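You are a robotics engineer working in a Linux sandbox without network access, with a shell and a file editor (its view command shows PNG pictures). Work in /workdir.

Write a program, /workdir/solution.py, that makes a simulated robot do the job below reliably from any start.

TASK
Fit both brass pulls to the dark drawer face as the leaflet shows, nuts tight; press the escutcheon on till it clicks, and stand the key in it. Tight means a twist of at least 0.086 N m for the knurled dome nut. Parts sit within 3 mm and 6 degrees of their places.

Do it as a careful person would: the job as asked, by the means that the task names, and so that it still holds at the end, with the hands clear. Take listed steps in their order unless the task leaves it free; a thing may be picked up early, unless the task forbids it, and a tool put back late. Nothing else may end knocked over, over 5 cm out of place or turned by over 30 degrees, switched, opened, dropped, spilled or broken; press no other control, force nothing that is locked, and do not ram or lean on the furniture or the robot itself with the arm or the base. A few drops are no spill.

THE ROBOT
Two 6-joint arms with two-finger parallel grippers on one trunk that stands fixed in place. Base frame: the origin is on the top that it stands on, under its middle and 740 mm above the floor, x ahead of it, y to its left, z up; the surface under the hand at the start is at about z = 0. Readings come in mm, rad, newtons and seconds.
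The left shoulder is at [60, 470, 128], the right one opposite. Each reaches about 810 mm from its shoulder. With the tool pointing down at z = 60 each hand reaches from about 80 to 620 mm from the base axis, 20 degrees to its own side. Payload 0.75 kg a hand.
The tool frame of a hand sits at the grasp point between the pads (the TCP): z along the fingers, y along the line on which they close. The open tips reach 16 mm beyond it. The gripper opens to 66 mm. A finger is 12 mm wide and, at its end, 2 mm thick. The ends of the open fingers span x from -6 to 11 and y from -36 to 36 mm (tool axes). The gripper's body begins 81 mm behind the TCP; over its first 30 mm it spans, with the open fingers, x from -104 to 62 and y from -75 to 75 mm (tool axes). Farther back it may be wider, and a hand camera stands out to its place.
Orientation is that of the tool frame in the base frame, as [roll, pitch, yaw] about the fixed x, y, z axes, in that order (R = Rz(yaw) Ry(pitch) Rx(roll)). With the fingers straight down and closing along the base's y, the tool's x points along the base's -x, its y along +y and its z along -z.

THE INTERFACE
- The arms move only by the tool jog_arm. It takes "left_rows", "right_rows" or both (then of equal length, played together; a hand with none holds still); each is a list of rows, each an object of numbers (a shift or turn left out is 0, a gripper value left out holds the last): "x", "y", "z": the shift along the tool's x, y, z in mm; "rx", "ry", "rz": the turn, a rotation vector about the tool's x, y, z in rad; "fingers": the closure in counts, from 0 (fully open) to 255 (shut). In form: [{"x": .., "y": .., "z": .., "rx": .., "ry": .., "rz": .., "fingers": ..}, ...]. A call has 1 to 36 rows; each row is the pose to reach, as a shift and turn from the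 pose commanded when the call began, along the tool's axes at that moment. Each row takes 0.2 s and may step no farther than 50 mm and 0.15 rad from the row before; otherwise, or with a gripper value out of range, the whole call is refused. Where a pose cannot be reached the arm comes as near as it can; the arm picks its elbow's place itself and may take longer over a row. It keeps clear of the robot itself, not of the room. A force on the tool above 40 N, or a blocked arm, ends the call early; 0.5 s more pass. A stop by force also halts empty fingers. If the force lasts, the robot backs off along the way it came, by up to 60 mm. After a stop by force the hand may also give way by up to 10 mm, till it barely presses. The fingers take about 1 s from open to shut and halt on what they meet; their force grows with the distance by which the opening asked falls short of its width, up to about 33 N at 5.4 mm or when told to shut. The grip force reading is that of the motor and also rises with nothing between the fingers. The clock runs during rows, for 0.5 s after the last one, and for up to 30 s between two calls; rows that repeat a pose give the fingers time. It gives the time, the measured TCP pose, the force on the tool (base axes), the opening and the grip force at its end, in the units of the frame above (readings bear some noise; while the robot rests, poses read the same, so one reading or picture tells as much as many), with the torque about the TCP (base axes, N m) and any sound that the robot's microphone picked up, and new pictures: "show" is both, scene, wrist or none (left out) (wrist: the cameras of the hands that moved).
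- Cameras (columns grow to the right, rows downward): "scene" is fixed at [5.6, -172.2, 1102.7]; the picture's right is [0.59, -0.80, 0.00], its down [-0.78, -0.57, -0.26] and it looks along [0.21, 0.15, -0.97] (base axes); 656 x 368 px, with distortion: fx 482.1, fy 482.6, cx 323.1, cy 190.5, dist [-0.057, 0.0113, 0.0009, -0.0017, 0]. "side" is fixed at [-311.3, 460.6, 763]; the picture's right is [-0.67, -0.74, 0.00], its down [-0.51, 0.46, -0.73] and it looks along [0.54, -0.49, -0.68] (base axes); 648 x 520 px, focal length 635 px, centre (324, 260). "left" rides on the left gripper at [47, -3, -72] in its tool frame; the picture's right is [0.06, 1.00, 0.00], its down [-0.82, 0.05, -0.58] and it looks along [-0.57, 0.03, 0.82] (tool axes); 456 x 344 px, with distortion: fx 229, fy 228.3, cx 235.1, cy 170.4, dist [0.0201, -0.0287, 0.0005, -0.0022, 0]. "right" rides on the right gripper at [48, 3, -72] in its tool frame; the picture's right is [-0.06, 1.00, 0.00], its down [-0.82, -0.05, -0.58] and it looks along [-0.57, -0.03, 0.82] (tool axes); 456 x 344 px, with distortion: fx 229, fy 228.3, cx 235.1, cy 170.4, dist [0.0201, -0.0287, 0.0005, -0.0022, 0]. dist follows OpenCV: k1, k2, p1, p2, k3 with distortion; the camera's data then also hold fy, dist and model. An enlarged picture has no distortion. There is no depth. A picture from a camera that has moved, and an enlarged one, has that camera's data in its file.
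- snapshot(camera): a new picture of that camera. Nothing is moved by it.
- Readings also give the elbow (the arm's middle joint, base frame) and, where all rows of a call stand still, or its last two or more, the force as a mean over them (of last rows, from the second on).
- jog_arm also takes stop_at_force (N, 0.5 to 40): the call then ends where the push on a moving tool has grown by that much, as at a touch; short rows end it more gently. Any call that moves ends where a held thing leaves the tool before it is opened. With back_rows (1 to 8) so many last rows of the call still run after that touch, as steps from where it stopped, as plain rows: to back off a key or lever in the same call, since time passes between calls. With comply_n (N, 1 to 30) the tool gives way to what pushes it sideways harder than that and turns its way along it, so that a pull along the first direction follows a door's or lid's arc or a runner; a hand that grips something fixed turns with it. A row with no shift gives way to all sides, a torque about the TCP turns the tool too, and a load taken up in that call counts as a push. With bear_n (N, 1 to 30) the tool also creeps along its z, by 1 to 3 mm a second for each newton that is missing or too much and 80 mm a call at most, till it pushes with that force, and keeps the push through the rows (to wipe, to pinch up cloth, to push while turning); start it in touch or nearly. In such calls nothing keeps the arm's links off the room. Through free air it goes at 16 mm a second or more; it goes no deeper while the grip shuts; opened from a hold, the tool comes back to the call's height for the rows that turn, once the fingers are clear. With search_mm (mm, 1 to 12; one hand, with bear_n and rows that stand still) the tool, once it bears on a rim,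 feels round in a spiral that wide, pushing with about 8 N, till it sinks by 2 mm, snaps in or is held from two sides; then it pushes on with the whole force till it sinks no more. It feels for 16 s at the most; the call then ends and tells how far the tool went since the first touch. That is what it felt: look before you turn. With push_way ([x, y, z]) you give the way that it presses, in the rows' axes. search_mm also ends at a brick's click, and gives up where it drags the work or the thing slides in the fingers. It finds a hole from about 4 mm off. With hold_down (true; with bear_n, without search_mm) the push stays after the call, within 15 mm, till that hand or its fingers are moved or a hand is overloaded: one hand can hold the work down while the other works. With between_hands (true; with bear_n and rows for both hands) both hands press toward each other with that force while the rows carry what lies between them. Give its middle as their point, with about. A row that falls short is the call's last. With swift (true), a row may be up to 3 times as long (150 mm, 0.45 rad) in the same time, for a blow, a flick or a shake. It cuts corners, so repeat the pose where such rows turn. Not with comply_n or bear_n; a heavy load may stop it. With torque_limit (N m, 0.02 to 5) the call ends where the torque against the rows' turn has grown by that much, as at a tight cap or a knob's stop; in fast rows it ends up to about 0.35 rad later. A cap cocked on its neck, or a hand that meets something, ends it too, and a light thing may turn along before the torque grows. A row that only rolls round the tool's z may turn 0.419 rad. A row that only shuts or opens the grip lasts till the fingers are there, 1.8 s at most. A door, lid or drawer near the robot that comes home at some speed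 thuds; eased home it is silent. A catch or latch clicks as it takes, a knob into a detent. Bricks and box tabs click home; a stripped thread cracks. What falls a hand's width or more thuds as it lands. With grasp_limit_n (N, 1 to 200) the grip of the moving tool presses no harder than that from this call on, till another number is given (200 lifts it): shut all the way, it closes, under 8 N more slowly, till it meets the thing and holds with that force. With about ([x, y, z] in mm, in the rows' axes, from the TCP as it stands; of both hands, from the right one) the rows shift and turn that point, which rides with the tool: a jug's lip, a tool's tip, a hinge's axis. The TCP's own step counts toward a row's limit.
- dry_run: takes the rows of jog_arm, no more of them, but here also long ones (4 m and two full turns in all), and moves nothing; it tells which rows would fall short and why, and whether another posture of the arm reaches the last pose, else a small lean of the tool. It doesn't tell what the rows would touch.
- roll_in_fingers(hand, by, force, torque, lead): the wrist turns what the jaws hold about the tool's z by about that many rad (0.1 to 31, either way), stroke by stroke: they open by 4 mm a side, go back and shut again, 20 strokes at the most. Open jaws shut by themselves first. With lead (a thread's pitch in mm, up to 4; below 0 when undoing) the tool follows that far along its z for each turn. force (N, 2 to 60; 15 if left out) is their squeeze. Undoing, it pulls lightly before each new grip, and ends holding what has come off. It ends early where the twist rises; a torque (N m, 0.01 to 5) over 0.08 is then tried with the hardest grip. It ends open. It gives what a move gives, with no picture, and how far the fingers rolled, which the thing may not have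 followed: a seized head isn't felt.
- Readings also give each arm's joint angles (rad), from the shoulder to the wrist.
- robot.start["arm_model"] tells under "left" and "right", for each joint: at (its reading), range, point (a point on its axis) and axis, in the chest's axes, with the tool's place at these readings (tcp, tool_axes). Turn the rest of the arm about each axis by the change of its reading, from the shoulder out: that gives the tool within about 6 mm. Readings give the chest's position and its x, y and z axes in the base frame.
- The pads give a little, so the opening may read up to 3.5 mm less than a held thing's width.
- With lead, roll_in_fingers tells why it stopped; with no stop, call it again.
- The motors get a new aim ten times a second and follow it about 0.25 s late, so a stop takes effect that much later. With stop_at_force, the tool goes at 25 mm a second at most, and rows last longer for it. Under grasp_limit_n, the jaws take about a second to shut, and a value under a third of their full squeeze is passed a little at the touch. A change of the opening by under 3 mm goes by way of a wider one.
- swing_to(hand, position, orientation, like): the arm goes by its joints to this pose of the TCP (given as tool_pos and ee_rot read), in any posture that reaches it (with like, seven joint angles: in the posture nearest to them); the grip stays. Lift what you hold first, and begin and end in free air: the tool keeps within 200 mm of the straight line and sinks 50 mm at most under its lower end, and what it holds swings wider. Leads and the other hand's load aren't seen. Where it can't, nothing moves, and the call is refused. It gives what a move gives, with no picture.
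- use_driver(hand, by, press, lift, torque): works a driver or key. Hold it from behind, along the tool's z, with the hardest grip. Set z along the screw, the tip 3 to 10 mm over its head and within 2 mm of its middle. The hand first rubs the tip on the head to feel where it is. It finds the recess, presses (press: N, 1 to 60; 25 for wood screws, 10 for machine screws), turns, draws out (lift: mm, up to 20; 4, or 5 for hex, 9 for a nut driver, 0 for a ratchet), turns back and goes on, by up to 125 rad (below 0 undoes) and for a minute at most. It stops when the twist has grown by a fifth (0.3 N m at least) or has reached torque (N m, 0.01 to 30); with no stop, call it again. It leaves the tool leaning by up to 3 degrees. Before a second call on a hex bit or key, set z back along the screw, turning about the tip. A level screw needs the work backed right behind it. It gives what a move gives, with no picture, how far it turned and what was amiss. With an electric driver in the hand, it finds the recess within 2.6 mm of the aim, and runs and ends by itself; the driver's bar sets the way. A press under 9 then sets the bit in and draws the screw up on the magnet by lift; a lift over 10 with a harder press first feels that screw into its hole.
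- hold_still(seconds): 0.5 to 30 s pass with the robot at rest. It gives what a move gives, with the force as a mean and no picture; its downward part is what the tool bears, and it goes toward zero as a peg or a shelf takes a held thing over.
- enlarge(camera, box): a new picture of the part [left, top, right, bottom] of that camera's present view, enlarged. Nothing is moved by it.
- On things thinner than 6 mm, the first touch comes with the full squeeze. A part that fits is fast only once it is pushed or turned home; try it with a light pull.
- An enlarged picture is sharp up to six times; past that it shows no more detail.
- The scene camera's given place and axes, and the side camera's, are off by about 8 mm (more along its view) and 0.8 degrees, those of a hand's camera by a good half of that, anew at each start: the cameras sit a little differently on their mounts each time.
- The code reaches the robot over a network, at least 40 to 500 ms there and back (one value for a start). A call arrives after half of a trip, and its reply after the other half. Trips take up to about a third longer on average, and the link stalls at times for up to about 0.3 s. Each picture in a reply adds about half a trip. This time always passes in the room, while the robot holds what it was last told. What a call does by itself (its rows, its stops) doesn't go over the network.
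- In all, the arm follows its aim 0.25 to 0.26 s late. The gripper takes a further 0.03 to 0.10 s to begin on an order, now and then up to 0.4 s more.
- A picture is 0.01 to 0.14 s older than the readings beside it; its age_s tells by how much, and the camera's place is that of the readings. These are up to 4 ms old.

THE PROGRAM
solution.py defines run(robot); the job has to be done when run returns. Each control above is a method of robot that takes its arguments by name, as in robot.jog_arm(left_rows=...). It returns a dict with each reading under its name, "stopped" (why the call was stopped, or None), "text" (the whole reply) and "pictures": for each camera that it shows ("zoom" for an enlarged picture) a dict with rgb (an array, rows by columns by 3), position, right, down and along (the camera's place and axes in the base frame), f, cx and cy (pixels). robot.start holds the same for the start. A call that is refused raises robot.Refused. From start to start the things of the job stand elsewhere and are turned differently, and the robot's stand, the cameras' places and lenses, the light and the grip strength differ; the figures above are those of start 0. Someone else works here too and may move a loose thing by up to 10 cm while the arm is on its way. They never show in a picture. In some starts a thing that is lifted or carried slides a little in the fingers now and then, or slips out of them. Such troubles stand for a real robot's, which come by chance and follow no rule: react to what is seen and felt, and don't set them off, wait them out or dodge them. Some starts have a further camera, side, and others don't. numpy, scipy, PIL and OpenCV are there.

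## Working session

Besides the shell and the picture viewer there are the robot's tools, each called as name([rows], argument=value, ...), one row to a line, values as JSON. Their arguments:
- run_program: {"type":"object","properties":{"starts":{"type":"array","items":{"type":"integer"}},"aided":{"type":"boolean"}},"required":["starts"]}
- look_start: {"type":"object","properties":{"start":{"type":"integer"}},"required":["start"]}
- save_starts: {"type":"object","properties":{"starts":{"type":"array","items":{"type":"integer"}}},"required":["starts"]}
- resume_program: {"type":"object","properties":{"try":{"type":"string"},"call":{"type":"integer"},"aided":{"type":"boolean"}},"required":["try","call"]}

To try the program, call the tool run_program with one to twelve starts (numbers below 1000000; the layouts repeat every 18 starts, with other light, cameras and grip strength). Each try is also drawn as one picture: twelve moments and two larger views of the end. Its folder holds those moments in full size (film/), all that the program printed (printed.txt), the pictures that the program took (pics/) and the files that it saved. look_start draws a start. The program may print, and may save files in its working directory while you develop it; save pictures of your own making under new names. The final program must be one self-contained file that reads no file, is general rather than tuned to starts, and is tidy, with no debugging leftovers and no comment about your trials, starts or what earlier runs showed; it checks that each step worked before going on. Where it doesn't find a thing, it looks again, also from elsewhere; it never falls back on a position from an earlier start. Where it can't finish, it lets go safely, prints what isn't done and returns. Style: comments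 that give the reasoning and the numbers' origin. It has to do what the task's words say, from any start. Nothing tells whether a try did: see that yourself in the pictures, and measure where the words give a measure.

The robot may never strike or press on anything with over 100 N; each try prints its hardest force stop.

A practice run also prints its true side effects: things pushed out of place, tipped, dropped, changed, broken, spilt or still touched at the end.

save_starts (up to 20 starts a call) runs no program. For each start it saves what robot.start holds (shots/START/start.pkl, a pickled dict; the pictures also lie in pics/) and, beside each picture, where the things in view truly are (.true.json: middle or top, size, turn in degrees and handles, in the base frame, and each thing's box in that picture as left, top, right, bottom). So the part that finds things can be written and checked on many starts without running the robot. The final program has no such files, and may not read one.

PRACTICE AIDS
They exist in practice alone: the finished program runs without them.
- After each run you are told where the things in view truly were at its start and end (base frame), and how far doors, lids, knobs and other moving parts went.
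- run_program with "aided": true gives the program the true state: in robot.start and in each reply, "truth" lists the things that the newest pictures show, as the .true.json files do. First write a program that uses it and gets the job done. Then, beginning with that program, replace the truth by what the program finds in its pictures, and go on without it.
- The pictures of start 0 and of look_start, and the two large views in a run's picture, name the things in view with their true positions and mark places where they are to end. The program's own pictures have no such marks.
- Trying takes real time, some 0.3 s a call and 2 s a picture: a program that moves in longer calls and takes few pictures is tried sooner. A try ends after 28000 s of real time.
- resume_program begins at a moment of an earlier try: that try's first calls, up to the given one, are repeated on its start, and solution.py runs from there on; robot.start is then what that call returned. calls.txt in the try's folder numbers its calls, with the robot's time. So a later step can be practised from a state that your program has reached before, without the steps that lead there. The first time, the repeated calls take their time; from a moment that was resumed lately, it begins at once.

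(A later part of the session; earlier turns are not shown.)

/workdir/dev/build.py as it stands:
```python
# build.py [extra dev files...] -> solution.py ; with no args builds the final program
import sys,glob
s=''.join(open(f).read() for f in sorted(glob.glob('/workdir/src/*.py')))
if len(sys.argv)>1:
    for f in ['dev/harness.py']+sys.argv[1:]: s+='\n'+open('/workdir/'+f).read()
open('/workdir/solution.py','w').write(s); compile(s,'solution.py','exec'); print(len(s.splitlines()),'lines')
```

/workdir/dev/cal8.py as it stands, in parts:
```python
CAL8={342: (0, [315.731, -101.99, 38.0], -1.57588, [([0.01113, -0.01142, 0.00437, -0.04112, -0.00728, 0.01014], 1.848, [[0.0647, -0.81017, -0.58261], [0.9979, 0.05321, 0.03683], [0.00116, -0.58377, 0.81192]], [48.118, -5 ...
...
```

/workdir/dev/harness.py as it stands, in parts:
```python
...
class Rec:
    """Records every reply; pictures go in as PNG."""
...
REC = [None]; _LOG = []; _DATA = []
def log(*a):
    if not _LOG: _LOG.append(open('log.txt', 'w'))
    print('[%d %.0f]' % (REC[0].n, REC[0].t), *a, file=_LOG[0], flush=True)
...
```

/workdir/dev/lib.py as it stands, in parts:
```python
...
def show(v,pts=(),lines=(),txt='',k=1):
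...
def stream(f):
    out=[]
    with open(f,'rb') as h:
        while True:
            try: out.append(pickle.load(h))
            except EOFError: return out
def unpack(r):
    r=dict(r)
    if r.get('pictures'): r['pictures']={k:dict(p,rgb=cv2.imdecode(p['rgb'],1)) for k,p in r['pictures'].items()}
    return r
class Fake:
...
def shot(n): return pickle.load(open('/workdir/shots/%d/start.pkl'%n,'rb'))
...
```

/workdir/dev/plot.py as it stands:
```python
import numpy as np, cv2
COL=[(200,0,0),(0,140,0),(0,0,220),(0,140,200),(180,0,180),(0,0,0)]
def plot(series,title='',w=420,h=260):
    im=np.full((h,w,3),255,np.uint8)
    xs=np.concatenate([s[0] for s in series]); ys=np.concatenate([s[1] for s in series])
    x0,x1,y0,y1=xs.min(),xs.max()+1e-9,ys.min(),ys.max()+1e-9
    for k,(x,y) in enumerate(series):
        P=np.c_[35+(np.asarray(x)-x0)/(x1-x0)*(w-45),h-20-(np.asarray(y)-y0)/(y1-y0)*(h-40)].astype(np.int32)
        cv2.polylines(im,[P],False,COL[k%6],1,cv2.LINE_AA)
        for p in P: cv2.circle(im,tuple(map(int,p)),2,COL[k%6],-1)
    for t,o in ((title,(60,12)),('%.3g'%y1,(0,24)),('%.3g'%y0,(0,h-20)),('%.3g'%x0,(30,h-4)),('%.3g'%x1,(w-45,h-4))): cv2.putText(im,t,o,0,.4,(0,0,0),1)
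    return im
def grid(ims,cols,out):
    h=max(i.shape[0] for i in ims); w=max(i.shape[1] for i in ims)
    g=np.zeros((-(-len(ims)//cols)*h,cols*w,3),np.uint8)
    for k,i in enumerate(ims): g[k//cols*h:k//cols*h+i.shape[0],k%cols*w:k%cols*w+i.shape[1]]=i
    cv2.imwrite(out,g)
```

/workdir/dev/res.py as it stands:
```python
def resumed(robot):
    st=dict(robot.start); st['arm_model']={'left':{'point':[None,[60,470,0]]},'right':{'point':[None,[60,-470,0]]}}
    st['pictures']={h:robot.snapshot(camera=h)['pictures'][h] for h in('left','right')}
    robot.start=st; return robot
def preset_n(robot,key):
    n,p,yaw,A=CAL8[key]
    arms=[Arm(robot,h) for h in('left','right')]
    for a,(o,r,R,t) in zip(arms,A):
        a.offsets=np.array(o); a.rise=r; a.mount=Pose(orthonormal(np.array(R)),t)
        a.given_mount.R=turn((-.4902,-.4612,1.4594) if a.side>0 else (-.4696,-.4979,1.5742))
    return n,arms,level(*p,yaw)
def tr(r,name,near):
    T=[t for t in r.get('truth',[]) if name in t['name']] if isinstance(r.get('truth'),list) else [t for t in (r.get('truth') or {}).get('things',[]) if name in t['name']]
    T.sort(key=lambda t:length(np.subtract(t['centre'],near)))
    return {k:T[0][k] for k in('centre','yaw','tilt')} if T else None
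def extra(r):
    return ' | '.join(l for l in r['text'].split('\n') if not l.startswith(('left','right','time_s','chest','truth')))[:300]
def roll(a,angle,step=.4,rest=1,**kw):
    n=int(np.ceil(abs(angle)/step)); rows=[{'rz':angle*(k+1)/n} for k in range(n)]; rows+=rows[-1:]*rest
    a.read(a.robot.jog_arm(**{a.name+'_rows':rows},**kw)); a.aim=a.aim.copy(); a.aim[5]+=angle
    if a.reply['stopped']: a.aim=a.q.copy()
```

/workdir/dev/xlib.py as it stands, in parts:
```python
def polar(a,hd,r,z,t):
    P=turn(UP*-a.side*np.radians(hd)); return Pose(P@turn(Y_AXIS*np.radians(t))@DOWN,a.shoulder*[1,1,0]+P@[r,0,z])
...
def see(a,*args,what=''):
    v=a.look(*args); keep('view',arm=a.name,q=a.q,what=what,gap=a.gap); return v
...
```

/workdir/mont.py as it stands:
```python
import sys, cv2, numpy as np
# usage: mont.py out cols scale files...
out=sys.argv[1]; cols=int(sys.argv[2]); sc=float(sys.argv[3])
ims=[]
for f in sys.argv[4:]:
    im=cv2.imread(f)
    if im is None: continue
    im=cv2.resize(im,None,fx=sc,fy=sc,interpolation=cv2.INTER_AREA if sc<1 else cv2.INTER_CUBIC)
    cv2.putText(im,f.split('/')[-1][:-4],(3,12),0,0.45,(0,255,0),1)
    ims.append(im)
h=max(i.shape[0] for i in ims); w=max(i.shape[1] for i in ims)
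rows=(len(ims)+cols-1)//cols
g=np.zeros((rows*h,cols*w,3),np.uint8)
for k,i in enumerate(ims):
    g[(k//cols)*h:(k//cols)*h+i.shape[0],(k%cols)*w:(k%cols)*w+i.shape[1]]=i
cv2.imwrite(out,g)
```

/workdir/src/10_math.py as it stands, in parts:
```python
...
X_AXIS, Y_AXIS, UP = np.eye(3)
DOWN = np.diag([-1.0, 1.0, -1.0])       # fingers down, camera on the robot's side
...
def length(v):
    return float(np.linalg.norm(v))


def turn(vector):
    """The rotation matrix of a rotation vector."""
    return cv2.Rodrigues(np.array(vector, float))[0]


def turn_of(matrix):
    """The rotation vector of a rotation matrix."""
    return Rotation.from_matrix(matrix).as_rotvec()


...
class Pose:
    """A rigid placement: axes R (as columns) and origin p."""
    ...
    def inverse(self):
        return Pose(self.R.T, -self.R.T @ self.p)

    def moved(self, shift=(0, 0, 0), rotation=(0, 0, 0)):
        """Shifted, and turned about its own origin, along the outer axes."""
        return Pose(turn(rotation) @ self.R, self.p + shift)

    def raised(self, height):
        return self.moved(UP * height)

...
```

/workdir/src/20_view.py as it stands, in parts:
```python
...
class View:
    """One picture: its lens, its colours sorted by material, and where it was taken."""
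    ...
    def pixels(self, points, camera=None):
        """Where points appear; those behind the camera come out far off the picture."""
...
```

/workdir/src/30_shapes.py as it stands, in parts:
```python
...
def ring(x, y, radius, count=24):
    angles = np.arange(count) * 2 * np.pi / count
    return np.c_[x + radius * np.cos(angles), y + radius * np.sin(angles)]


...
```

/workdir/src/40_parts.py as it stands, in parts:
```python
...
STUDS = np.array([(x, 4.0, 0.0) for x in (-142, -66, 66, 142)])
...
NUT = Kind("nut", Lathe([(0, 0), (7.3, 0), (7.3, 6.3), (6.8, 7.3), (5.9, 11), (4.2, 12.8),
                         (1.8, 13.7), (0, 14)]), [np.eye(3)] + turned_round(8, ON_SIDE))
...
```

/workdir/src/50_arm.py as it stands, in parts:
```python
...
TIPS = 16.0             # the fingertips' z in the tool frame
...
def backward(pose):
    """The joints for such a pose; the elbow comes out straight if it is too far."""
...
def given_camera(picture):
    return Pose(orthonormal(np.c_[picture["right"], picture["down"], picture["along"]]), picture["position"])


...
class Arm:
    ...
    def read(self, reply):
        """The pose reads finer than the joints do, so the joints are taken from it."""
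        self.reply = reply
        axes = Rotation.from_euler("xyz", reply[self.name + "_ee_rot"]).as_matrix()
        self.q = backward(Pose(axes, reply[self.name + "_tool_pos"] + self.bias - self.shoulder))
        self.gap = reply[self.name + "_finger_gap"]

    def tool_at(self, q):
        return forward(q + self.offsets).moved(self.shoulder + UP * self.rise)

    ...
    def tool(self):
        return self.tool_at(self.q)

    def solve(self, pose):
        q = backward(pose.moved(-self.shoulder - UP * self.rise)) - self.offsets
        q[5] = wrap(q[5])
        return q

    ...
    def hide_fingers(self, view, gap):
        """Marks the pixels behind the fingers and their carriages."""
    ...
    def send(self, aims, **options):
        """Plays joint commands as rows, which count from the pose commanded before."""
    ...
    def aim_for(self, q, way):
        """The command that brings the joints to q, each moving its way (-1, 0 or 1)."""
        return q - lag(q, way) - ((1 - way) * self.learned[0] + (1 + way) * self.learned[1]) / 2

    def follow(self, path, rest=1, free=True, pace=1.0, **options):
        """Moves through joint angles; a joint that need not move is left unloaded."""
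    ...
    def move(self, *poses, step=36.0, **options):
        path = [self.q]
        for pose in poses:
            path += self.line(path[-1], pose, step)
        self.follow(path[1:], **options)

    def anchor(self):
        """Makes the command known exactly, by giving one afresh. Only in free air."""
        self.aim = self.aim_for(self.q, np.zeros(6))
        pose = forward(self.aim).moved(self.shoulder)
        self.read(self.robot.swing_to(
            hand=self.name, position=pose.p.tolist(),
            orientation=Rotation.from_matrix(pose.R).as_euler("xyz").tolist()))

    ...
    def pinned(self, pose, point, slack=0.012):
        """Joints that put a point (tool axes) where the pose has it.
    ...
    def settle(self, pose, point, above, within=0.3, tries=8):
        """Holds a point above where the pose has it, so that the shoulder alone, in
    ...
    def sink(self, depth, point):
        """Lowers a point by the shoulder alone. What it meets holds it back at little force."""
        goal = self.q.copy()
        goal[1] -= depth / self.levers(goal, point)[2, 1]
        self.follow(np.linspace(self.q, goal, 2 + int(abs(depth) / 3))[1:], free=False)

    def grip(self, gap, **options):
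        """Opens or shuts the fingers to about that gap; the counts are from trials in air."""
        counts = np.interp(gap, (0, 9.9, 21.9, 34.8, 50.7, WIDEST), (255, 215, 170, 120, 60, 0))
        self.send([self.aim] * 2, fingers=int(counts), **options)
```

```bash
cd /workdir && cat > dev/t9.py <<'E'
from lib import *
for run in ('009_start0','010_start0','009_start7','009_start10'):
    R=stream('runs/%s/rec.pkl'%run); D=stream('runs/%s/data.pkl'%run); last=None; out={'left':[],'right':[]}
    V={d['n']:d for d in D if d['tag']=='view'}
    for n,(name,kw,r) in enumerate(R):
        if 'right_tool_pos' in r: last=r
        if n in V:
            h=V[n]['arm']; side=1 if h=='left' else -1; p=list(r['pictures'].values())[0]
            M=Pose(turn((-.4902,-.4612,1.4594) if side>0 else (-.4696,-.4979,1.5742)),(47.5,-side*2.85,-71.7))
            t=given_camera(p)@M.inverse(); Rr=Rotation.from_euler('xyz',last[h+'_ee_rot']).as_matrix()
            out[h].append(np.r_[t.p-last[h+'_tool_pos'],1000*turn_of(t.R@Rr.T)])
    for h in out:
        if out[h]: print(run,h,len(out[h]),np.median(out[h],0),np.std(out[h],0))
E
python dev/t9.py; python mont.py v/a.png 4 0.75 runs/010_start0/pics/{218,219,221,222,224,235,236,238,240,242,247,251}_zoom.png
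```

```text
009_start0 left 18 [ 0.2  -0.76 -0.8   0.13  1.38 -1.34] [0.15 0.17 0.15 0.71 0.5  0.59]
009_start0 right 14 [-0.2  -0.27  0.95 -0.18  1.56 -1.41] [0.19 0.12 0.15 0.53 0.6  0.71]
010_start0 left 22 [ 0.2  -0.87 -0.65  0.    1.1  -1.36] [0.1  0.16 0.1  0.45 0.27 0.48]
010_start0 right 3 [-0.02 -0.25  0.81  1.03  1.07 -1.98] [0.14 0.04 0.09 0.63 0.56 0.41]
009_start7 right 34 [ 0.02 -0.09  0.77 -0.12 -1.1   0.35] [0.13 0.2  0.51 1.45 1.21 0.8 ]
009_start10 right 11 [-0.05  0.11  0.58  0.   -0.23  1.41] [0.11 0.24 0.28 0.74 0.8  0.75]
```

View /workdir/v/a.png

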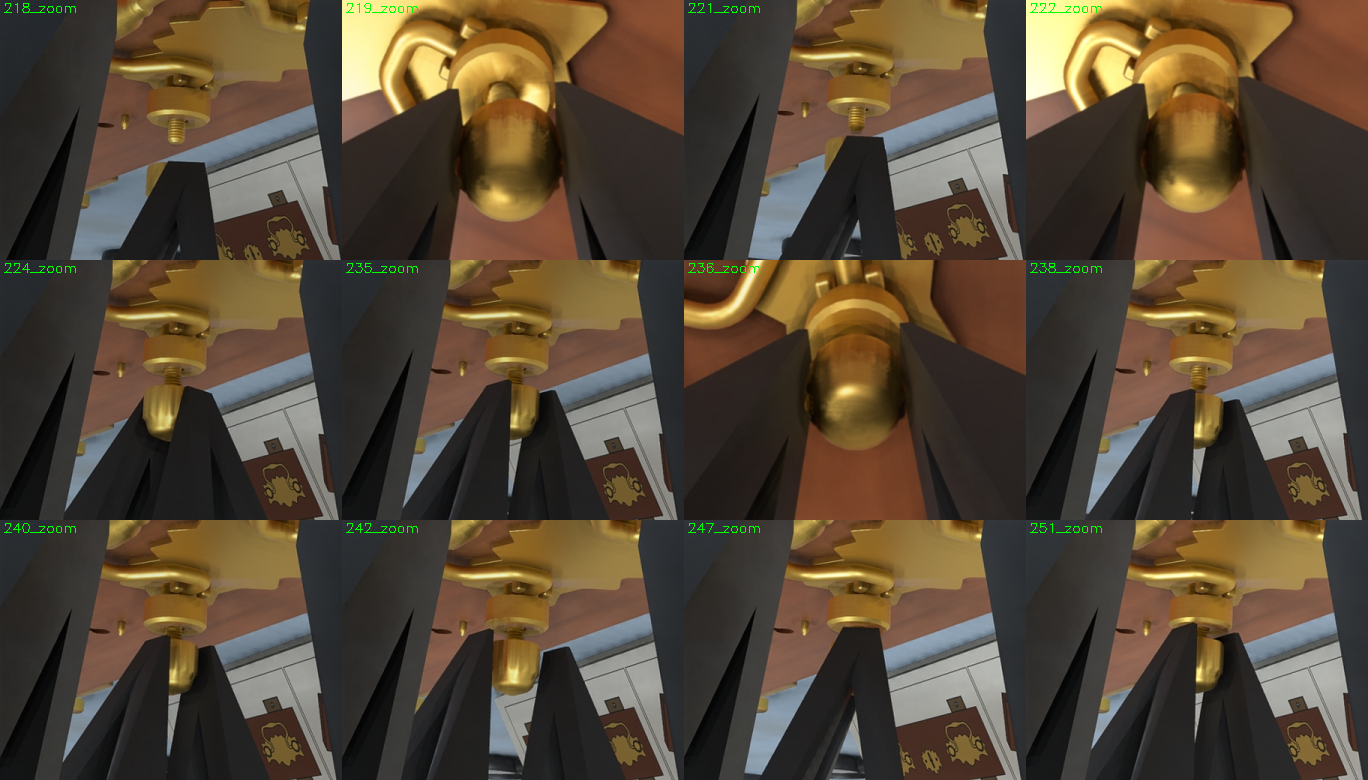

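```bash
cd /workdir && cat > dev/t9.py <<'E'
from lib import *
exec(open('dev/cal8.py').read()); exec(open('dev/res.py').read())
def views_of(run,key):
    R=stream('runs/%s/rec.pkl'%run); D=stream('runs/%s/data.pkl'%run)
    n,arms,face=preset_n(Fake(shot(CAL8[key][0])),key); out=[]
    for d in D:
        if d['tag']=='view':
            a=arms[d['arm']=='right']; p=list(unpack(R[d['n']][2])['pictures'].values())[0]
            q=backward((given_camera(p)@a.given_mount.inverse()).moved(-a.shoulder))
            v=View(p,a.tool_at(q)@a.mount,q); v.what=d['what']; v.arm=a; v.n=d['n']; v.gap=d['gap']; a.hide_fingers(v,d['gap']); out.append(v)
    return arms,face,out
def circ(v,c,r): return v.pixels(np.r_[np.c_[ring(c[0],c[1],r,40),np.full(40,c[2])]][list(range(40))+[0]])
if __name__=='__main__':
    arms,face,V=views_of('010_start0',342); stud=face(STUDS[1]); ims=[]
    V=[v for v in V if v.arm.name=='right']+[V[0],V[4]]
    arms,face,V2=views_of('009_start0',342); V+=[v for v in V2 if v.what in('done','nut') and v.arm.name=='right'][::5]+[v for v in V2 if v.what=='probe'][:1]
    for v in V:
        ims.append(show(v,lines=[circ(v,stud+UP*21,1.7),circ(v,stud+UP*14.5,2.5),circ(v,stud+UP*14.5,8.2),circ(v,stud+UP*7.3,9)]+([circ(v,(v.arm.tool_at(v.joints))((-1,-.35,16.85)),7.3)] if v.arm.name=='right' else []),txt='%d %s q5 %.2f'%(v.n,v.what,v.joints[5])))
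    cv2.imwrite('v/a.png',grid(ims,3))
E
python dev/t9.py
```

```text
Traceback (most recent call last):
  File "/workdir/dev/t9.py", line 19, in <module>
    cv2.imwrite('v/a.png',grid(ims,3))
                          ~~~~^^^^^^^
TypeError: grid() missing 1 required positional argument: 'out'
```

View /workdir/v/a.png

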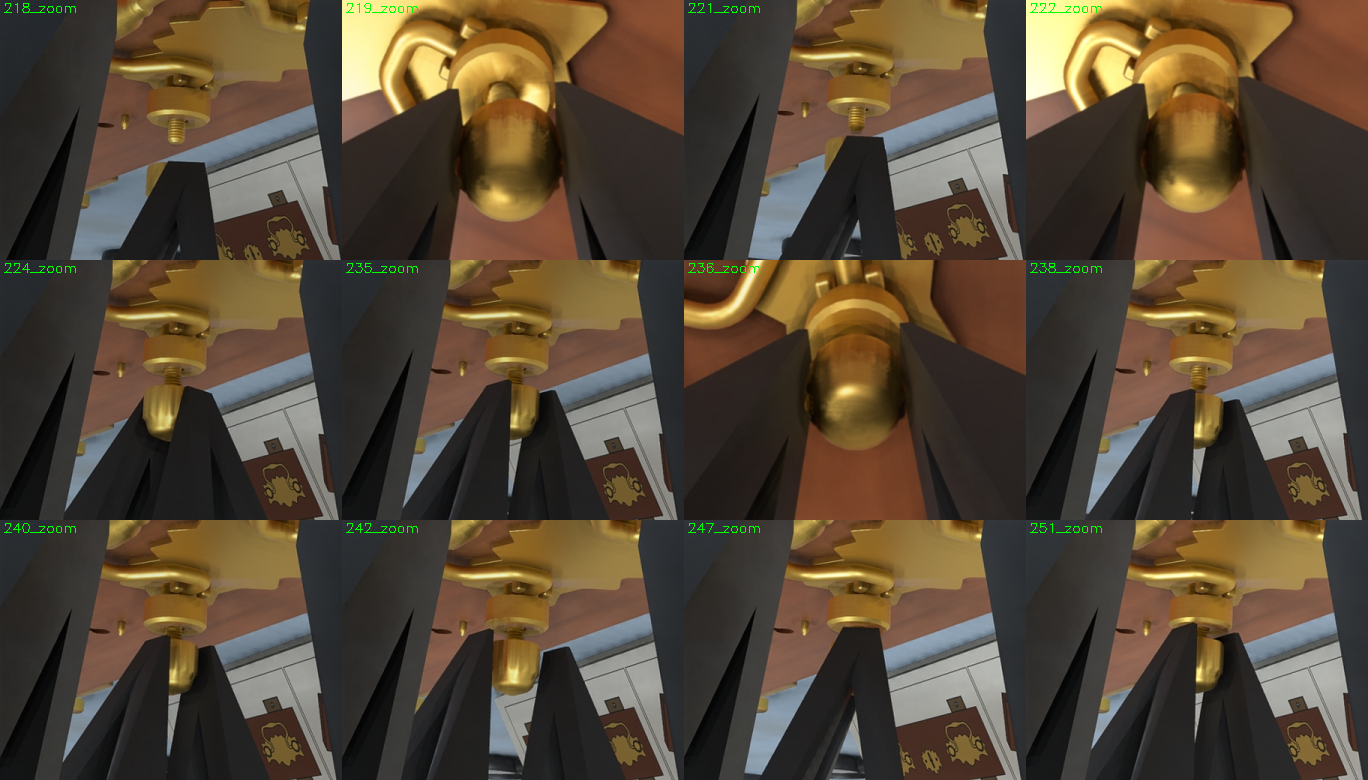

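```bash
cd /workdir && cat dev/plot.py | tail -8; sed -i "s#cv2.imwrite('v/a.png',grid(ims,3))#grid(ims,3,'v/a.png')#" dev/t9.py && python dev/t9.py
```

```text
        for p in P: cv2.circle(im,tuple(map(int,p)),2,COL[k%6],-1)
    for t,o in ((title,(60,12)),('%.3g'%y1,(0,24)),('%.3g'%y0,(0,h-20)),('%.3g'%x0,(30,h-4)),('%.3g'%x1,(w-45,h-4))): cv2.putText(im,t,o,0,.4,(0,0,0),1)
    return im
def grid(ims,cols,out):
    h=max(i.shape[0] for i in ims); w=max(i.shape[1] for i in ims)
    g=np.zeros((-(-len(ims)//cols)*h,cols*w,3),np.uint8)
    for k,i in enumerate(ims): g[k//cols*h:k//cols*h+i.shape[0],k%cols*w:k%cols*w+i.shape[1]]=i
    cv2.imwrite(out,g)
```

View /workdir/v/a.png

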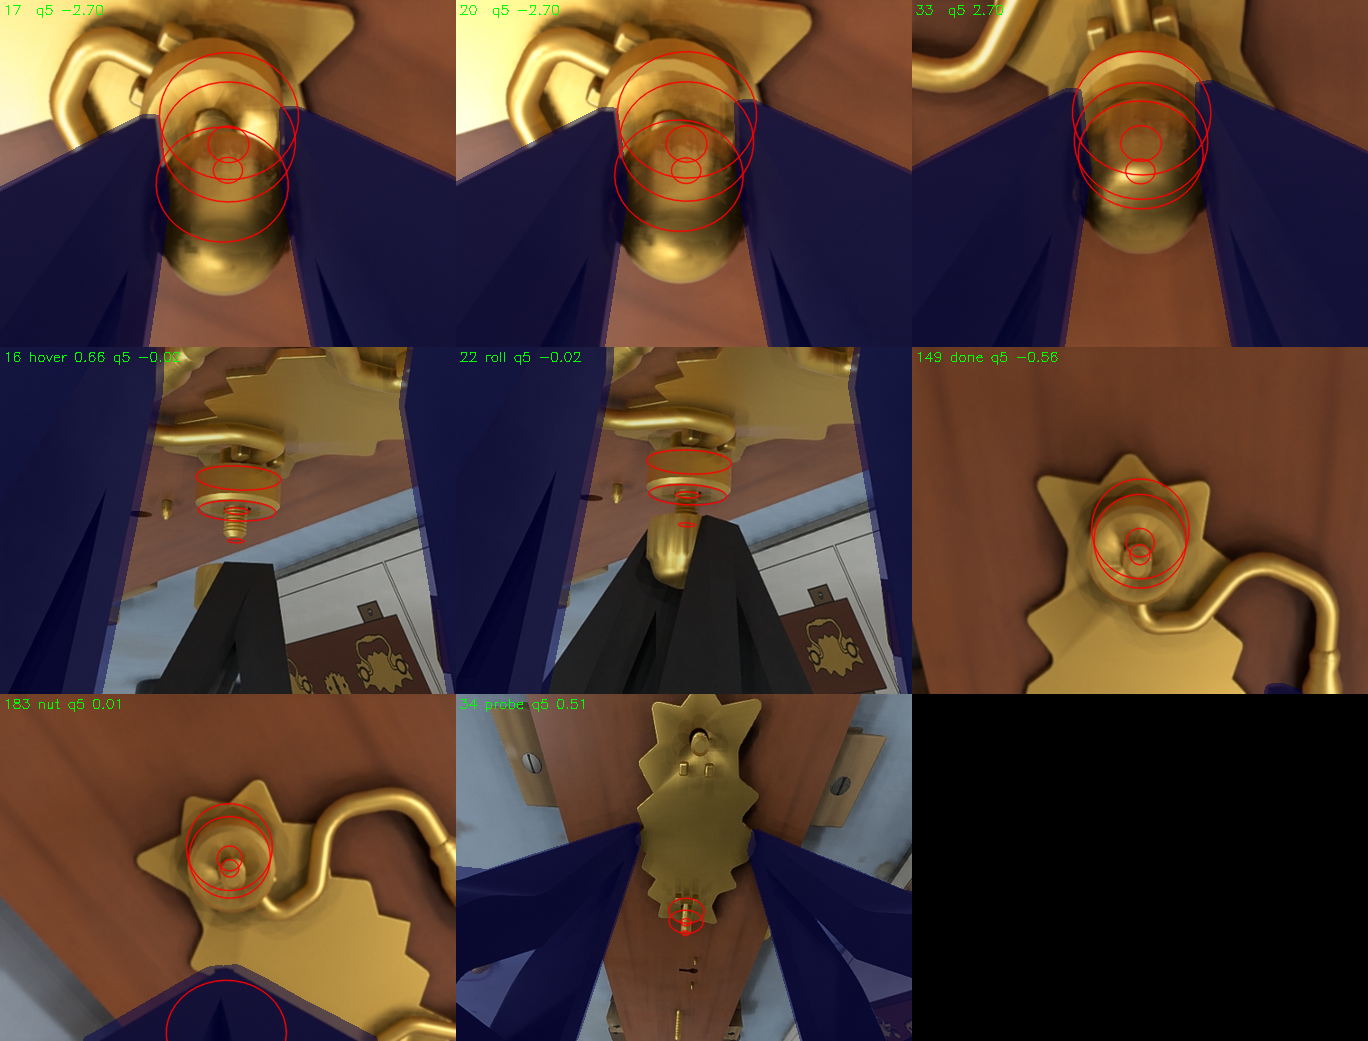

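```bash
cd /workdir
cat > dev/x3.py <<'E'
def run(robot):
    robot=REC[0]=Rec(robot); resumed(robot); n,(L,R),face=preset_n(robot,342); R.bias=np.array([-.2,-.27,.9]); L.bias=np.array([.2,-.8,-.75])
    stud=face(STUDS[1])+(.3,2.3,0); top=stud+UP*21
    R.anchor(); L.anchor(); L.move(polar(L,62.9,370,110,-40))
    held=Pose(DOWN,(-.7,-.1,16.85)); tip=np.array([0,0,TIPS])
    def st(what,pic=True):
        r=R.reply; t=None
        if pic: see(L,top,45,what=what); t=tr(robot.last,'nut',top)
        log(what,R.tool(tip)-top,'q5 %.3f lag %.3f'%(R.q[5],R.aim[5]-R.q[5]),'F',r['right_contact_force'],'T',r['right_torque'][2],'gap',R.gap,t and list(t.values()),extra(r))
    g=min((Pose(turn(UP*y)@DOWN,top-turn(UP*y)@DOWN@held.p) for y in np.arange(0,6.28,.05)),key=lambda g:abs(R.solve(g)[5]+2.7))
    R.move(g.raised(30)); R.move(g.raised(8),step=12); m=R.settle(g,held.p,2.5); st('hover %.2f'%m)
    R.sink(6,held.p); st('on'); R.sink(3,held.p); st('on2')
    for k in range(6): roll(R,.9,.2); st('roll')
    z=R.tool(tip)[2]; R.sink(-2,held.p); st('pull'); R.sink(z-R.tool(tip)[2]>0 and 0 or R.tool(tip)[2]-z+.5,held.p); st('back')
    for k in range(11):
        goal=Pose(g.R,top+UP*max(-1-.6*k,-4)-g.R@tip); q=R.solve(goal)
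        R.grip(24); R.aim=R.aim; aim=R.aim_for(np.r_[q[:5],R.q[5]],np.zeros(6)); R.send([aim]); st('open',False); roll(R,q[5]-R.aim[5]); st('wound',False)
        for j in range(3):
            if length(R.tool(tip)-goal(tip))>.9: R.follow([R.pinned(goal,tip)])
        st('set',False); R.grip(0); roll(R,.9); st('shut'); roll(R,2.25); st('half',False); roll(R,2.25); st('stroke',False)
        if R.gap<8 or R.aim[5]-R.q[5]>.1: break
    R.grip(24); R.move(R.tool.raised(40),free=False); st('end')
E
python dev/build.py dev/cal8.py dev/xlib.py dev/res.py dev/x3.py
```

```text
1056 lines
```

resume_program(try="009_start0", call=169, aided=true)

```text
start 0: the program ran to its end; ended at 367 s after 108 calls; force stops 0; side effects: none; picture: runs/011_start0/film.png
truly, at the start (base frame, mm): brass backplate middle [264.0, 273.0, 22.0], turned -91.0 degrees; brass bail middle [182.0, 193.0, 3.0], turned 118.0 degrees; brass backplate middle [344.0, 230.0, 22.0], turned -106.0 degrees; brass bail middle [193.0, 348.0, 3.0], turned 79.0 degrees; brass pivot collar middle [232.0, -111.0, 6.0], turned 123.0 degrees; brass pivot collar middle [338.0, -319.0, 15.0], turned -172.0 degrees; brass pivot collar middle [433.0, -373.0, 6.0], turned 175.0 degrees; brass pivot collar middle [321.0, -469.0, 15.0], turned -122.0 degrees; steel drawer key middle [363.0, -456.0, 41.0], turned -90.0 degrees; knurled dome nut middle [379.0, -87.0, 7.0], turned -153.0 degrees; knurled dome nut middle [181.0, -108.0, 7.0], turned -96.0 degrees; knurled dome nut middle [119.0, -166.0, 7.0], turned 129.0 degrees; knurled dome nut middle [197.0, -527.0, 7.0], turned -42.0 degrees; brass escutcheon middle [289.0, -384.0, 10.0], turned -112.0 degrees; brasses leaflet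 middle [553.0, -115.0, 133.0], turned -87.0 degrees; work gloves middle [598.0, 349.0, 13.0], turned -70.0 degrees
truly, at the end (base frame, mm): brass backplate middle [321.0, 5.0, 39.0], turned -90.0 degrees; brass bail middle [299.0, 5.0, 40.0], turned -90.0 degrees; brass backplate middle [344.0, 230.0, 22.0], turned -106.0 degrees; brass bail middle [193.0, 348.0, 3.0], turned 79.0 degrees; brass pivot collar middle [319.0, -33.0, 44.0], turned -157.0 degrees; brass pivot collar middle [338.0, -319.0, 15.0], turned -172.0 degrees; brass pivot collar middle [433.0, -373.0, 6.0], turned 175.0 degrees; brass pivot collar middle [321.0, -469.0, 15.0], turned -122.0 degrees; steel drawer key middle [363.0, -456.0, 41.0], turned -90.0 degrees; knurled dome nut middle [379.0, -87.0, 7.0], turned -153.0 degrees; knurled dome nut middle [319.0, -33.0, 58.0], turned 36.0 degrees; knurled dome nut middle [119.0, -166.0, 7.0], turned 129.0 degrees; knurled dome nut middle [197.0, -527.0, 7.0], turned -42.0 degrees; brass escutcheon middle [289.0, -384.0, 10.0], turned -112.0 degrees; brasses leaflet middle [553.0, -115.0, 133.0], turned -87.0 degrees; work gloves middle [598.0, 349.0, 13.0], turned -70.0 degrees
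```

```bash
cd /workdir; cut -c1-200 runs/011_start0/log.txt
```

```text
[16 245] hover 0.85 [1.5  1.05 3.08] q5 -2.692 lag -0.001 F [-3.2, -6.7, -0.3] T -0.08 gap 13.3 [[320.0, -32.0, 67.0], 115.0, 0] 
[18 247] on [ 1.8   0.87 -1.72] q5 -2.691 lag -0.001 F [0.3, -0.4, 5.6] T 0.06 gap 12.8 [[319.0, -33.0, 62.0], 98.0, 0] 
[20 248] on2 [ 1.8   0.87 -1.72] q5 -2.691 lag -0.000 F [0.4, 0.4, 6.6] T 0.05 gap 12.8 [[319.0, -33.0, 62.0], 98.0, 0] 
[22 250] roll [ 2.11 -0.8  -2.01] q5 -1.798 lag 0.007 F [-0.5, -2.9, 6.0] T 0.08 gap 12.8 [[319.0, -33.0, 62.0], 47.0, 0] 
[24 252] roll [ 0.7  -2.08 -1.99] q5 -0.905 lag 0.013 F [-4.3, -6.6, 6.6] T 0.07 gap 12.8 [[319.0, -33.0, 62.0], -3.0, 0] 
[26 254] roll [-0.72 -1.62 -2.49] q5 0.002 lag 0.006 F [-6.6, -11.7, 6.0] T 0.05 gap 12.8 [[319.0, -33.0, 62.0], -55.0, 0] 
[28 256] roll [-1.4  -0.34 -2.58] q5 0.900 lag 0.008 F [-6.5, -11.6, 5.4] T 0.12 gap 12.8 [[319.0, -33.0, 62.0], -106.0, 0] 
[30 258] roll [-0.91  1.   -2.59] q5 1.801 lag 0.008 F [-1.4, -2.1, 6.1] T 0.09 gap 12.8 [[319.0, -33.0, 62.0], -157.0, 0] 
[32 260] roll [ 0.3   1.72 -2.72] q5 2.702 lag 0.007 F [-2.4, -2.7, 5.7] T 0.09 gap 12.8 [[319.0, -33.0, 62.0], 151.0, 0] 
[34 261] pull [ 0.3   1.82 -2.72] q5 2.706 lag -0.004 F [4.7, 9.6, -5.2] T -0.04 gap 12.8 [[319.0, -33.0, 62.0], 151.0, 0] 
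[36 263] back [ 0.3   1.72 -2.72] q5 2.706 lag -0.000 F [-0.7, -3.2, 5.3] T 0.0 gap 12.8 [[319.0, -33.0, 62.0], 151.0, 0] 
[38 265] open [-0.76  0.7  -5.21] q5 2.706 lag 0.000 F [6.3, 11.4, -1.2] T 0.08 gap 24.7 None 
[39 268] wound [-1.2   1.52 -4.77] q5 -2.678 lag -0.008 F [2.8, 6.1, -1.6] T -0.09 gap 24.7 None 
[40 269] set [ 0.57 -0.65 -1.17] q5 -2.680 lag 0.001 F [3.4, 6.7, -1.4] T 0.02 gap 24.7 None 
[43 272] shut [ 0.32 -0.08 -0.88] q5 -1.782 lag 0.004 F [4.5, 8.6, -0.5] T 0.05 gap 13.1 [[319.0, -33.0, 62.0], 98.0, 0] 
[44 274] half [ 0.09 -0.27 -1.1 ] q5 0.463 lag 0.009 F [4.6, 8.6, -0.2] T 0.1 gap 13.0 None 
[45 276] stroke [ 0.29  0.16 -1.2 ] q5 2.716 lag 0.006 F [3.4, 5.8, -1.6] T 0.1 gap 13.0 None 
[47 278] open [-1.39 -1.63 -0.27] q5 2.718 lag 0.000 F [-4.9, -7.7, -1.8] T 0.0 gap 24.6 None 
[48 282] wound [ 0.32 -1.24  0.  ] q5 -2.676 lag -0.010 F [-1.2, -3.4, -1.0] T -0.11 gap 24.6 None 
[49 283] set [ 0.04  0.15 -1.8 ] q5 -2.676 lag -0.000 F [-5.0, -10.0, -1.7] T -0.02 gap 24.6 None 
[52 286] shut [ 0.57 -0.15 -2.32] q5 -1.781 lag 0.005 F [-4.4, -9.5, 0.0] T 0.13 gap 12.4 [[319.0, -33.0, 61.0], 140.0, 0] 
[53 288] half [ 0.22 -0.27 -2.61] q5 0.466 lag 0.008 F [-4.9, -11.0, 0.3] T 0.09 gap 12.4 None 
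[54 290] stroke [ 0.42  0.07 -3.  ] q5 2.713 lag 0.011 F [-3.3, -6.8, -0.2] T 0.15 gap 12.4 None 
[56 292] open [ 0.21  0.83 -2.98] q5 2.717 lag -0.000 F [2.8, 5.2, -0.5] T 0.04 gap 24.6 None 
[57 296] wound [-0.83  0.44 -3.57] q5 -2.678 lag -0.007 F [1.3, 1.8, -1.4] T -0.11 gap 24.6 None 
[59 298] set [ 0.3  -0.14 -2.69] q5 -2.680 lag 0.000 F [-6.5, -10.0, -0.9] T -0.01 gap 24.6 None 
[62 300] shut [ 1.15 -0.33 -2.67] q5 -1.784 lag 0.005 F [-3.7, -7.1, -0.3] T 0.1 gap 12.9 [[319.0, -33.0, 60.0], -173.0, 0] 
[63 303] half [-0.32 -0.54 -3.15] q5 0.463 lag 0.007 F [-7.4, -10.0, -1.0] T 0.1 gap 12.7 None 
[64 305] stroke [ 0.52  0.61 -3.45] q5 2.711 lag 0.010 F [-2.7, -4.3, 1.3] T 0.1 gap 12.7 None 
[66 307] open [ 0.5   0.31 -7.37] q5 2.715 lag -0.002 F [5.0, 10.9, -0.8] T 0.03 gap 24.7 None 
[67 310] wound [ 0.69 -0.76 -6.79] q5 -2.674 lag -0.011 F [2.7, 5.0, -2.7] T -0.1 gap 24.7 None 
[69 312] set [ 0.58 -0.18 -3.31] q5 -2.674 lag 0.001 F [-5.0, -9.7, -0.7] T 0.03 gap 24.7 None 
[72 315] shut [ 0.66 -0.15 -3.41] q5 -1.778 lag 0.004 F [-5.9, -10.3, -0.3] T 0.11 gap 13.1 [[319.0, -33.0, 59.0], -125.0, 0] 
[73 317] half [ 0.56  0.04 -3.72] q5 0.468 lag 0.008 F [-4.6, -8.8, 0.3] T 0.11 gap 12.9 None 
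[74 319] stroke [ 0.41 -0.36 -4.1 ] q5 2.720 lag 0.006 F [-3.1, -5.8, 1.8] T 0.13 gap 12.8 None 
[76 321] open [-0.08  0.4  -4.09] q5 2.725 lag -0.000 F [0.0, 0.1, -0.2] T 0.04 gap 24.8 None 
[77 325] wound [-0.42 -0.12 -4.48] q5 -2.676 lag -0.009 F [2.2, 4.8, -0.6] T -0.07 gap 24.8 None 
[80 328] set [-0.17 -0.2  -4.1 ] q5 -2.673 lag -0.003 F [-5.3, -9.2, -1.4] T 0.1 gap 24.8 None 
[83 331] shut [-0.13  0.32 -4.2 ] q5 -1.783 lag 0.007 F [-3.5, -9.9, 0.5] T 0.09 gap 13.0 [[319.0, -33.0, 59.0], -80.0, 0] 
[84 333] half [ 0.68  0.08 -4.51] q5 0.470 lag 0.004 F [-5.0, -9.8, 0.8] T 0.11 gap 13.1 None 
[85 335] stroke [ 0.23 -0.47 -4.91] q5 2.714 lag 0.010 F [-2.2, -4.7, 3.7] T 0.09 gap 13.0 None 
[87 337] open [-0.32  0.09 -4.68] q5 2.718 lag -0.000 F [-1.3, -2.8, -2.0] T -0.01 gap 24.7 None 
[88 340] wound [ 0.68  1.46 -4.59] q5 -2.680 lag -0.006 F [2.7, 5.8, -0.4] T -0.08 gap 24.7 None 
[89 342] set [ 0.06  0.35 -4.69] q5 -2.679 lag -0.001 F [5.8, 9.6, 0.5] T -0.02 gap 24.7 None 
[92 344] shut [-0.19  0.11 -4.7 ] q5 -1.789 lag 0.009 F [6.0, 8.8, 0.2] T 0.1 gap 12.8 [[319.0, -33.0, 58.0], -37.0, 0] 
[93 346] half [ 0.56  0.1  -4.82] q5 0.466 lag 0.005 F [2.2, 5.0, -0.7] T 0.13 gap 12.7 None 
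[94 349] stroke [ 0.3  -0.87 -4.72] q5 2.709 lag 0.011 F [2.2, 4.1, -0.8] T 0.23 gap 13.1 None 
[96 351] open [-0.9  -1.17 -3.79] q5 2.717 lag -0.002 F [-4.3, -6.6, -2.2] T 0.01 gap 24.4 None 
[97 354] wound [ 0.47  0.62 -1.29] q5 -2.679 lag -0.006 F [-1.5, -2.4, -1.0] T -0.09 gap 24.4 None 
[100 357] set [-0.17 -0.64 -5.72] q5 -2.675 lag -0.001 F [1.2, 3.2, 2.8] T -0.01 gap 24.4 None 
[103 360] shut [-3.73  1.28 -6.59] q5 -1.790 lag 0.014 F [-4.3, -6.1, -0.8] T 0.23 gap 13.5 [[319.0, -33.0, 58.0], 68.0, 0] 
[104 362] half [-4.7  -3.57 -6.47] q5 0.455 lag 0.019 F [-5.1, -9.1, 3.4] T 0.45 gap 11.6 None 
[105 364] stroke [-11.62   5.95  -6.02] q5 1.860 lag 0.000 F [-1.2, -1.4, -0.7] T -0.01 gap 0.0 None stopped in row 6 (right hand): the held thing left the tool; the commanded pose is now the measured
[108 367] end [-9.58  7.71 44.5 ] q5 1.850 lag 0.005 F [-1.1, -1.9, -4.5] T 0.02 gap 24.1 [[319.0, -33.0, 58.0], 36.0, 0] 
```

```bash
cd /workdir
sed -n 255,266p runs/011_start0/calls.txt
cat > dev/x3.py <<'E'
def run(robot):
    robot=REC[0]=Rec(robot); resumed(robot); n,(L,R),face=preset_n(robot,342); R.bias=np.array([-.2,-.27,.9]); R.read(robot.start)
    top=face(STUDS[1])+(.3,2.3,21); tip=np.array([0,0,TIPS])
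    def st(what):
        r=R.reply; t=tr(r,'nut',top)
        log(what,R.tool(tip)-top,'q5 %.3f'%R.q[5],'T',r['right_torque'][2],'gap',R.gap,t and list(t.values()),'sum %.0f'%(t and (t['yaw']+R.q[5]*57.3)%360 or 0),extra(r))
    see(L,top,45)
    for k in range(15):
        roll(R,.15,.15); st('roll')
    R.grip(24); st('open'); roll(R,-3); st('wound')
    r=robot.roll_in_fingers(hand='right',by=2.,force=30.,torque=0.15); R.read(r); st('rif')
    r=robot.roll_in_fingers(hand='right',by=2.,force=30.,torque=0.25); R.read(r); st('rif')
E
python dev/build.py dev/cal8.py dev/xlib.py dev/res.py dev/x3.py
```

```text
255 336.1 s jog_arm
256 336.9 s jog_arm
257 340.5 s jog_arm
258 341.5 s jog_arm
259 342.9 s jog_arm
260 344.4 s jog_arm
261 344.5 s enlarge
262 346.5 s jog_arm
263 348.6 s jog_arm
264 349.8 s jog_arm
265 350.6 s jog_arm
266 354.2 s jog_arm
1046 lines
```

resume_program(try="011_start0", call=262, aided=true)

```text
start 0: the program ran to its end; ended at 419 s after 22 calls; force stops 0; side effects: none; picture: runs/012_start0/film.png
truly, at the start (base frame, mm): brass backplate middle [264.0, 273.0, 22.0], turned -91.0 degrees; brass bail middle [182.0, 193.0, 3.0], turned 118.0 degrees; brass backplate middle [344.0, 230.0, 22.0], turned -106.0 degrees; brass bail middle [193.0, 348.0, 3.0], turned 79.0 degrees; brass pivot collar middle [232.0, -111.0, 6.0], turned 123.0 degrees; brass pivot collar middle [338.0, -319.0, 15.0], turned -172.0 degrees; brass pivot collar middle [433.0, -373.0, 6.0], turned 175.0 degrees; brass pivot collar middle [321.0, -469.0, 15.0], turned -122.0 degrees; steel drawer key middle [363.0, -456.0, 41.0], turned -90.0 degrees; knurled dome nut middle [379.0, -87.0, 7.0], turned -153.0 degrees; knurled dome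 nut middle [181.0, -108.0, 7.0], turned -96.0 degrees; knurled dome nut middle [119.0, -166.0, 7.0], turned 129.0 degrees; knurled dome nut middle [197.0, -527.0, 7.0], turned -42.0 degrees; brass escutcheon middle [289.0, -384.0, 10.0], turned -112.0 degrees; brasses leaflet middle [553.0, -115.0, 133.0], turned -87.0 degrees; work gloves middle [598.0, 349.0, 13.0], turned -70.0 degrees
truly, at the end (base frame, mm): brass backplate middle [321.0, 5.0, 39.0], turned -90.0 degrees; brass bail middle [299.0, 5.0, 40.0], turned -90.0 degrees; brass backplate middle [344.0, 230.0, 22.0], turned -106.0 degrees; brass bail middle [193.0, 348.0, 3.0], turned 79.0 degrees; brass pivot collar middle [319.0, -33.0, 44.0], turned -157.0 degrees; brass pivot collar middle [338.0, -319.0, 15.0], turned -172.0 degrees; brass pivot collar middle [433.0, -373.0, 6.0], turned 175.0 degrees; brass pivot collar middle [321.0, -469.0, 15.0], turned -122.0 degrees; steel drawer key middle [363.0, -456.0, 41.0], turned -90.0 degrees; knurled dome nut middle [319.0, -33.0, 58.0], turned 60.0 degrees; knurled dome nut middle [119.0, -166.0, 7.0], turned 129.0 degrees; knurled dome nut middle [197.0, -527.0, 7.0], turned -42.0 degrees; brass escutcheon middle [289.0, -384.0, 10.0], turned -112.0 degrees; brasses leaflet middle [553.0, -115.0, 133.0], turned -87.0 degrees; work gloves middle [598.0, 349.0, 13.0], turned -70.0 degrees
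```

```bash
cd /workdir; cut -c1-250 runs/012_start0/log.txt
```

```text
[4 347] roll [ 0.42 -0.22 -5.11] q5 0.612 T 0.15 gap 12.5 [[319.0, -33.0, 58.0], -178.0, 0] sum 217 
[5 348] roll [ 0.4  -0.22 -5.1 ] q5 0.759 T 0.1 gap 12.5 [[319.0, -33.0, 58.0], 173.0, 0] sum 216 
[6 350] roll [ 0.41 -0.22 -5.11] q5 0.913 T 0.15 gap 12.5 [[319.0, -33.0, 58.0], 164.0, 0] sum 216 
[7 350] roll [ 0.44 -0.23 -5.12] q5 1.065 T 0.15 gap 12.5 [[319.0, -33.0, 58.0], 155.0, 0] sum 216 
[8 352] roll [ 0.44 -0.24 -5.22] q5 1.218 T 0.08 gap 12.5 [[319.0, -33.0, 58.0], 147.0, 0] sum 217 
[9 352] roll [ 0.31 -0.24 -5.21] q5 1.365 T 0.12 gap 12.5 [[319.0, -33.0, 58.0], 138.0, 0] sum 216 
[10 354] roll [ 0.35 -0.24 -5.22] q5 1.514 T 0.13 gap 12.5 [[319.0, -33.0, 58.0], 130.0, 0] sum 217 
[11 355] roll [ 0.34 -0.25 -5.22] q5 1.663 T 0.13 gap 12.5 [[319.0, -33.0, 58.0], 121.0, 0] sum 216 
[12 356] roll [ 0.33 -0.22 -5.22] q5 1.812 T 0.17 gap 12.5 [[319.0, -33.0, 58.0], 113.0, 0] sum 217 
[13 357] roll [ 0.31 -0.13 -5.21] q5 1.966 T 0.1 gap 12.5 [[319.0, -33.0, 58.0], 104.0, 0] sum 217 
[14 358] roll [ 0.33 -0.14 -5.22] q5 2.112 T 0.17 gap 12.5 [[319.0, -33.0, 58.0], 96.0, 0] sum 217 
[15 359] roll [ 0.33 -0.14 -5.22] q5 2.262 T 0.21 gap 12.5 [[319.0, -33.0, 58.0], 87.0, 0] sum 217 
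[16 360] roll [ 0.31 -0.14 -5.21] q5 2.407 T 0.22 gap 12.5 [[319.0, -33.0, 58.0], 80.0, 0] sum 218 
[17 361] roll [ 0.34  0.05 -5.22] q5 2.559 T 0.25 gap 12.6 [[319.0, -33.0, 58.0], 73.0, 0] sum 220 
[18 362] roll [ 0.46  0.16 -5.12] q5 2.705 T 0.33 gap 12.6 [[319.0, -33.0, 58.0], 66.0, 0] sum 221 
[19 363] open [-0.56 -0.25 -4.99] q5 2.716 T 0.1 gap 24.6 [[319.0, -33.0, 58.0], 66.0, 0] sum 222 
[20 365] wound [-0.99 -1.26 -4.69] q5 -0.275 T -0.11 gap 24.6 [[319.0, -33.0, 58.0], 66.0, 0] sum 50 
[21 380] rif [-9.06 -2.95 -9.13] q5 0.751 T -0.08 gap 22.7 [[319.0, -33.0, 58.0], 64.0, 0] sum 107 fingers rolled: 0.576 | strokes: 2 | stopped: the twist at the wrist rose to the torque asked for
[22 419] rif [-13.54  -0.18  -8.87] q5 1.004 T 0.02 gap 65.7 [[319.0, -33.0, 58.0], 60.0, 0] sum 118 fingers rolled: 0.227 | strokes: 2 | stopped: it turns too hard, or the strokes slip, at about 0.22 N m
```

```bash
cd /workdir
python mont.py v/a.png 3 0.72 shots/{3,7,13,15,16,12}/pics/000_scene.png; ls shots/3/pics shots/7/pics
```

```text
shots/3/pics:
000_left.json
000_left.png
000_left.true.json
000_right.json
000_right.png
000_right.true.json
000_scene.json
000_scene.png
000_scene.true.json
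000_side.json
000_side.png
000_side.true.json

shots/7/pics:
000_left.json
000_left.png
000_left.true.json
000_right.json
000_right.png
000_right.true.json
000_scene.json
000_scene.png
000_scene.true.json
000_side.json
000_side.png
000_side.true.json
```

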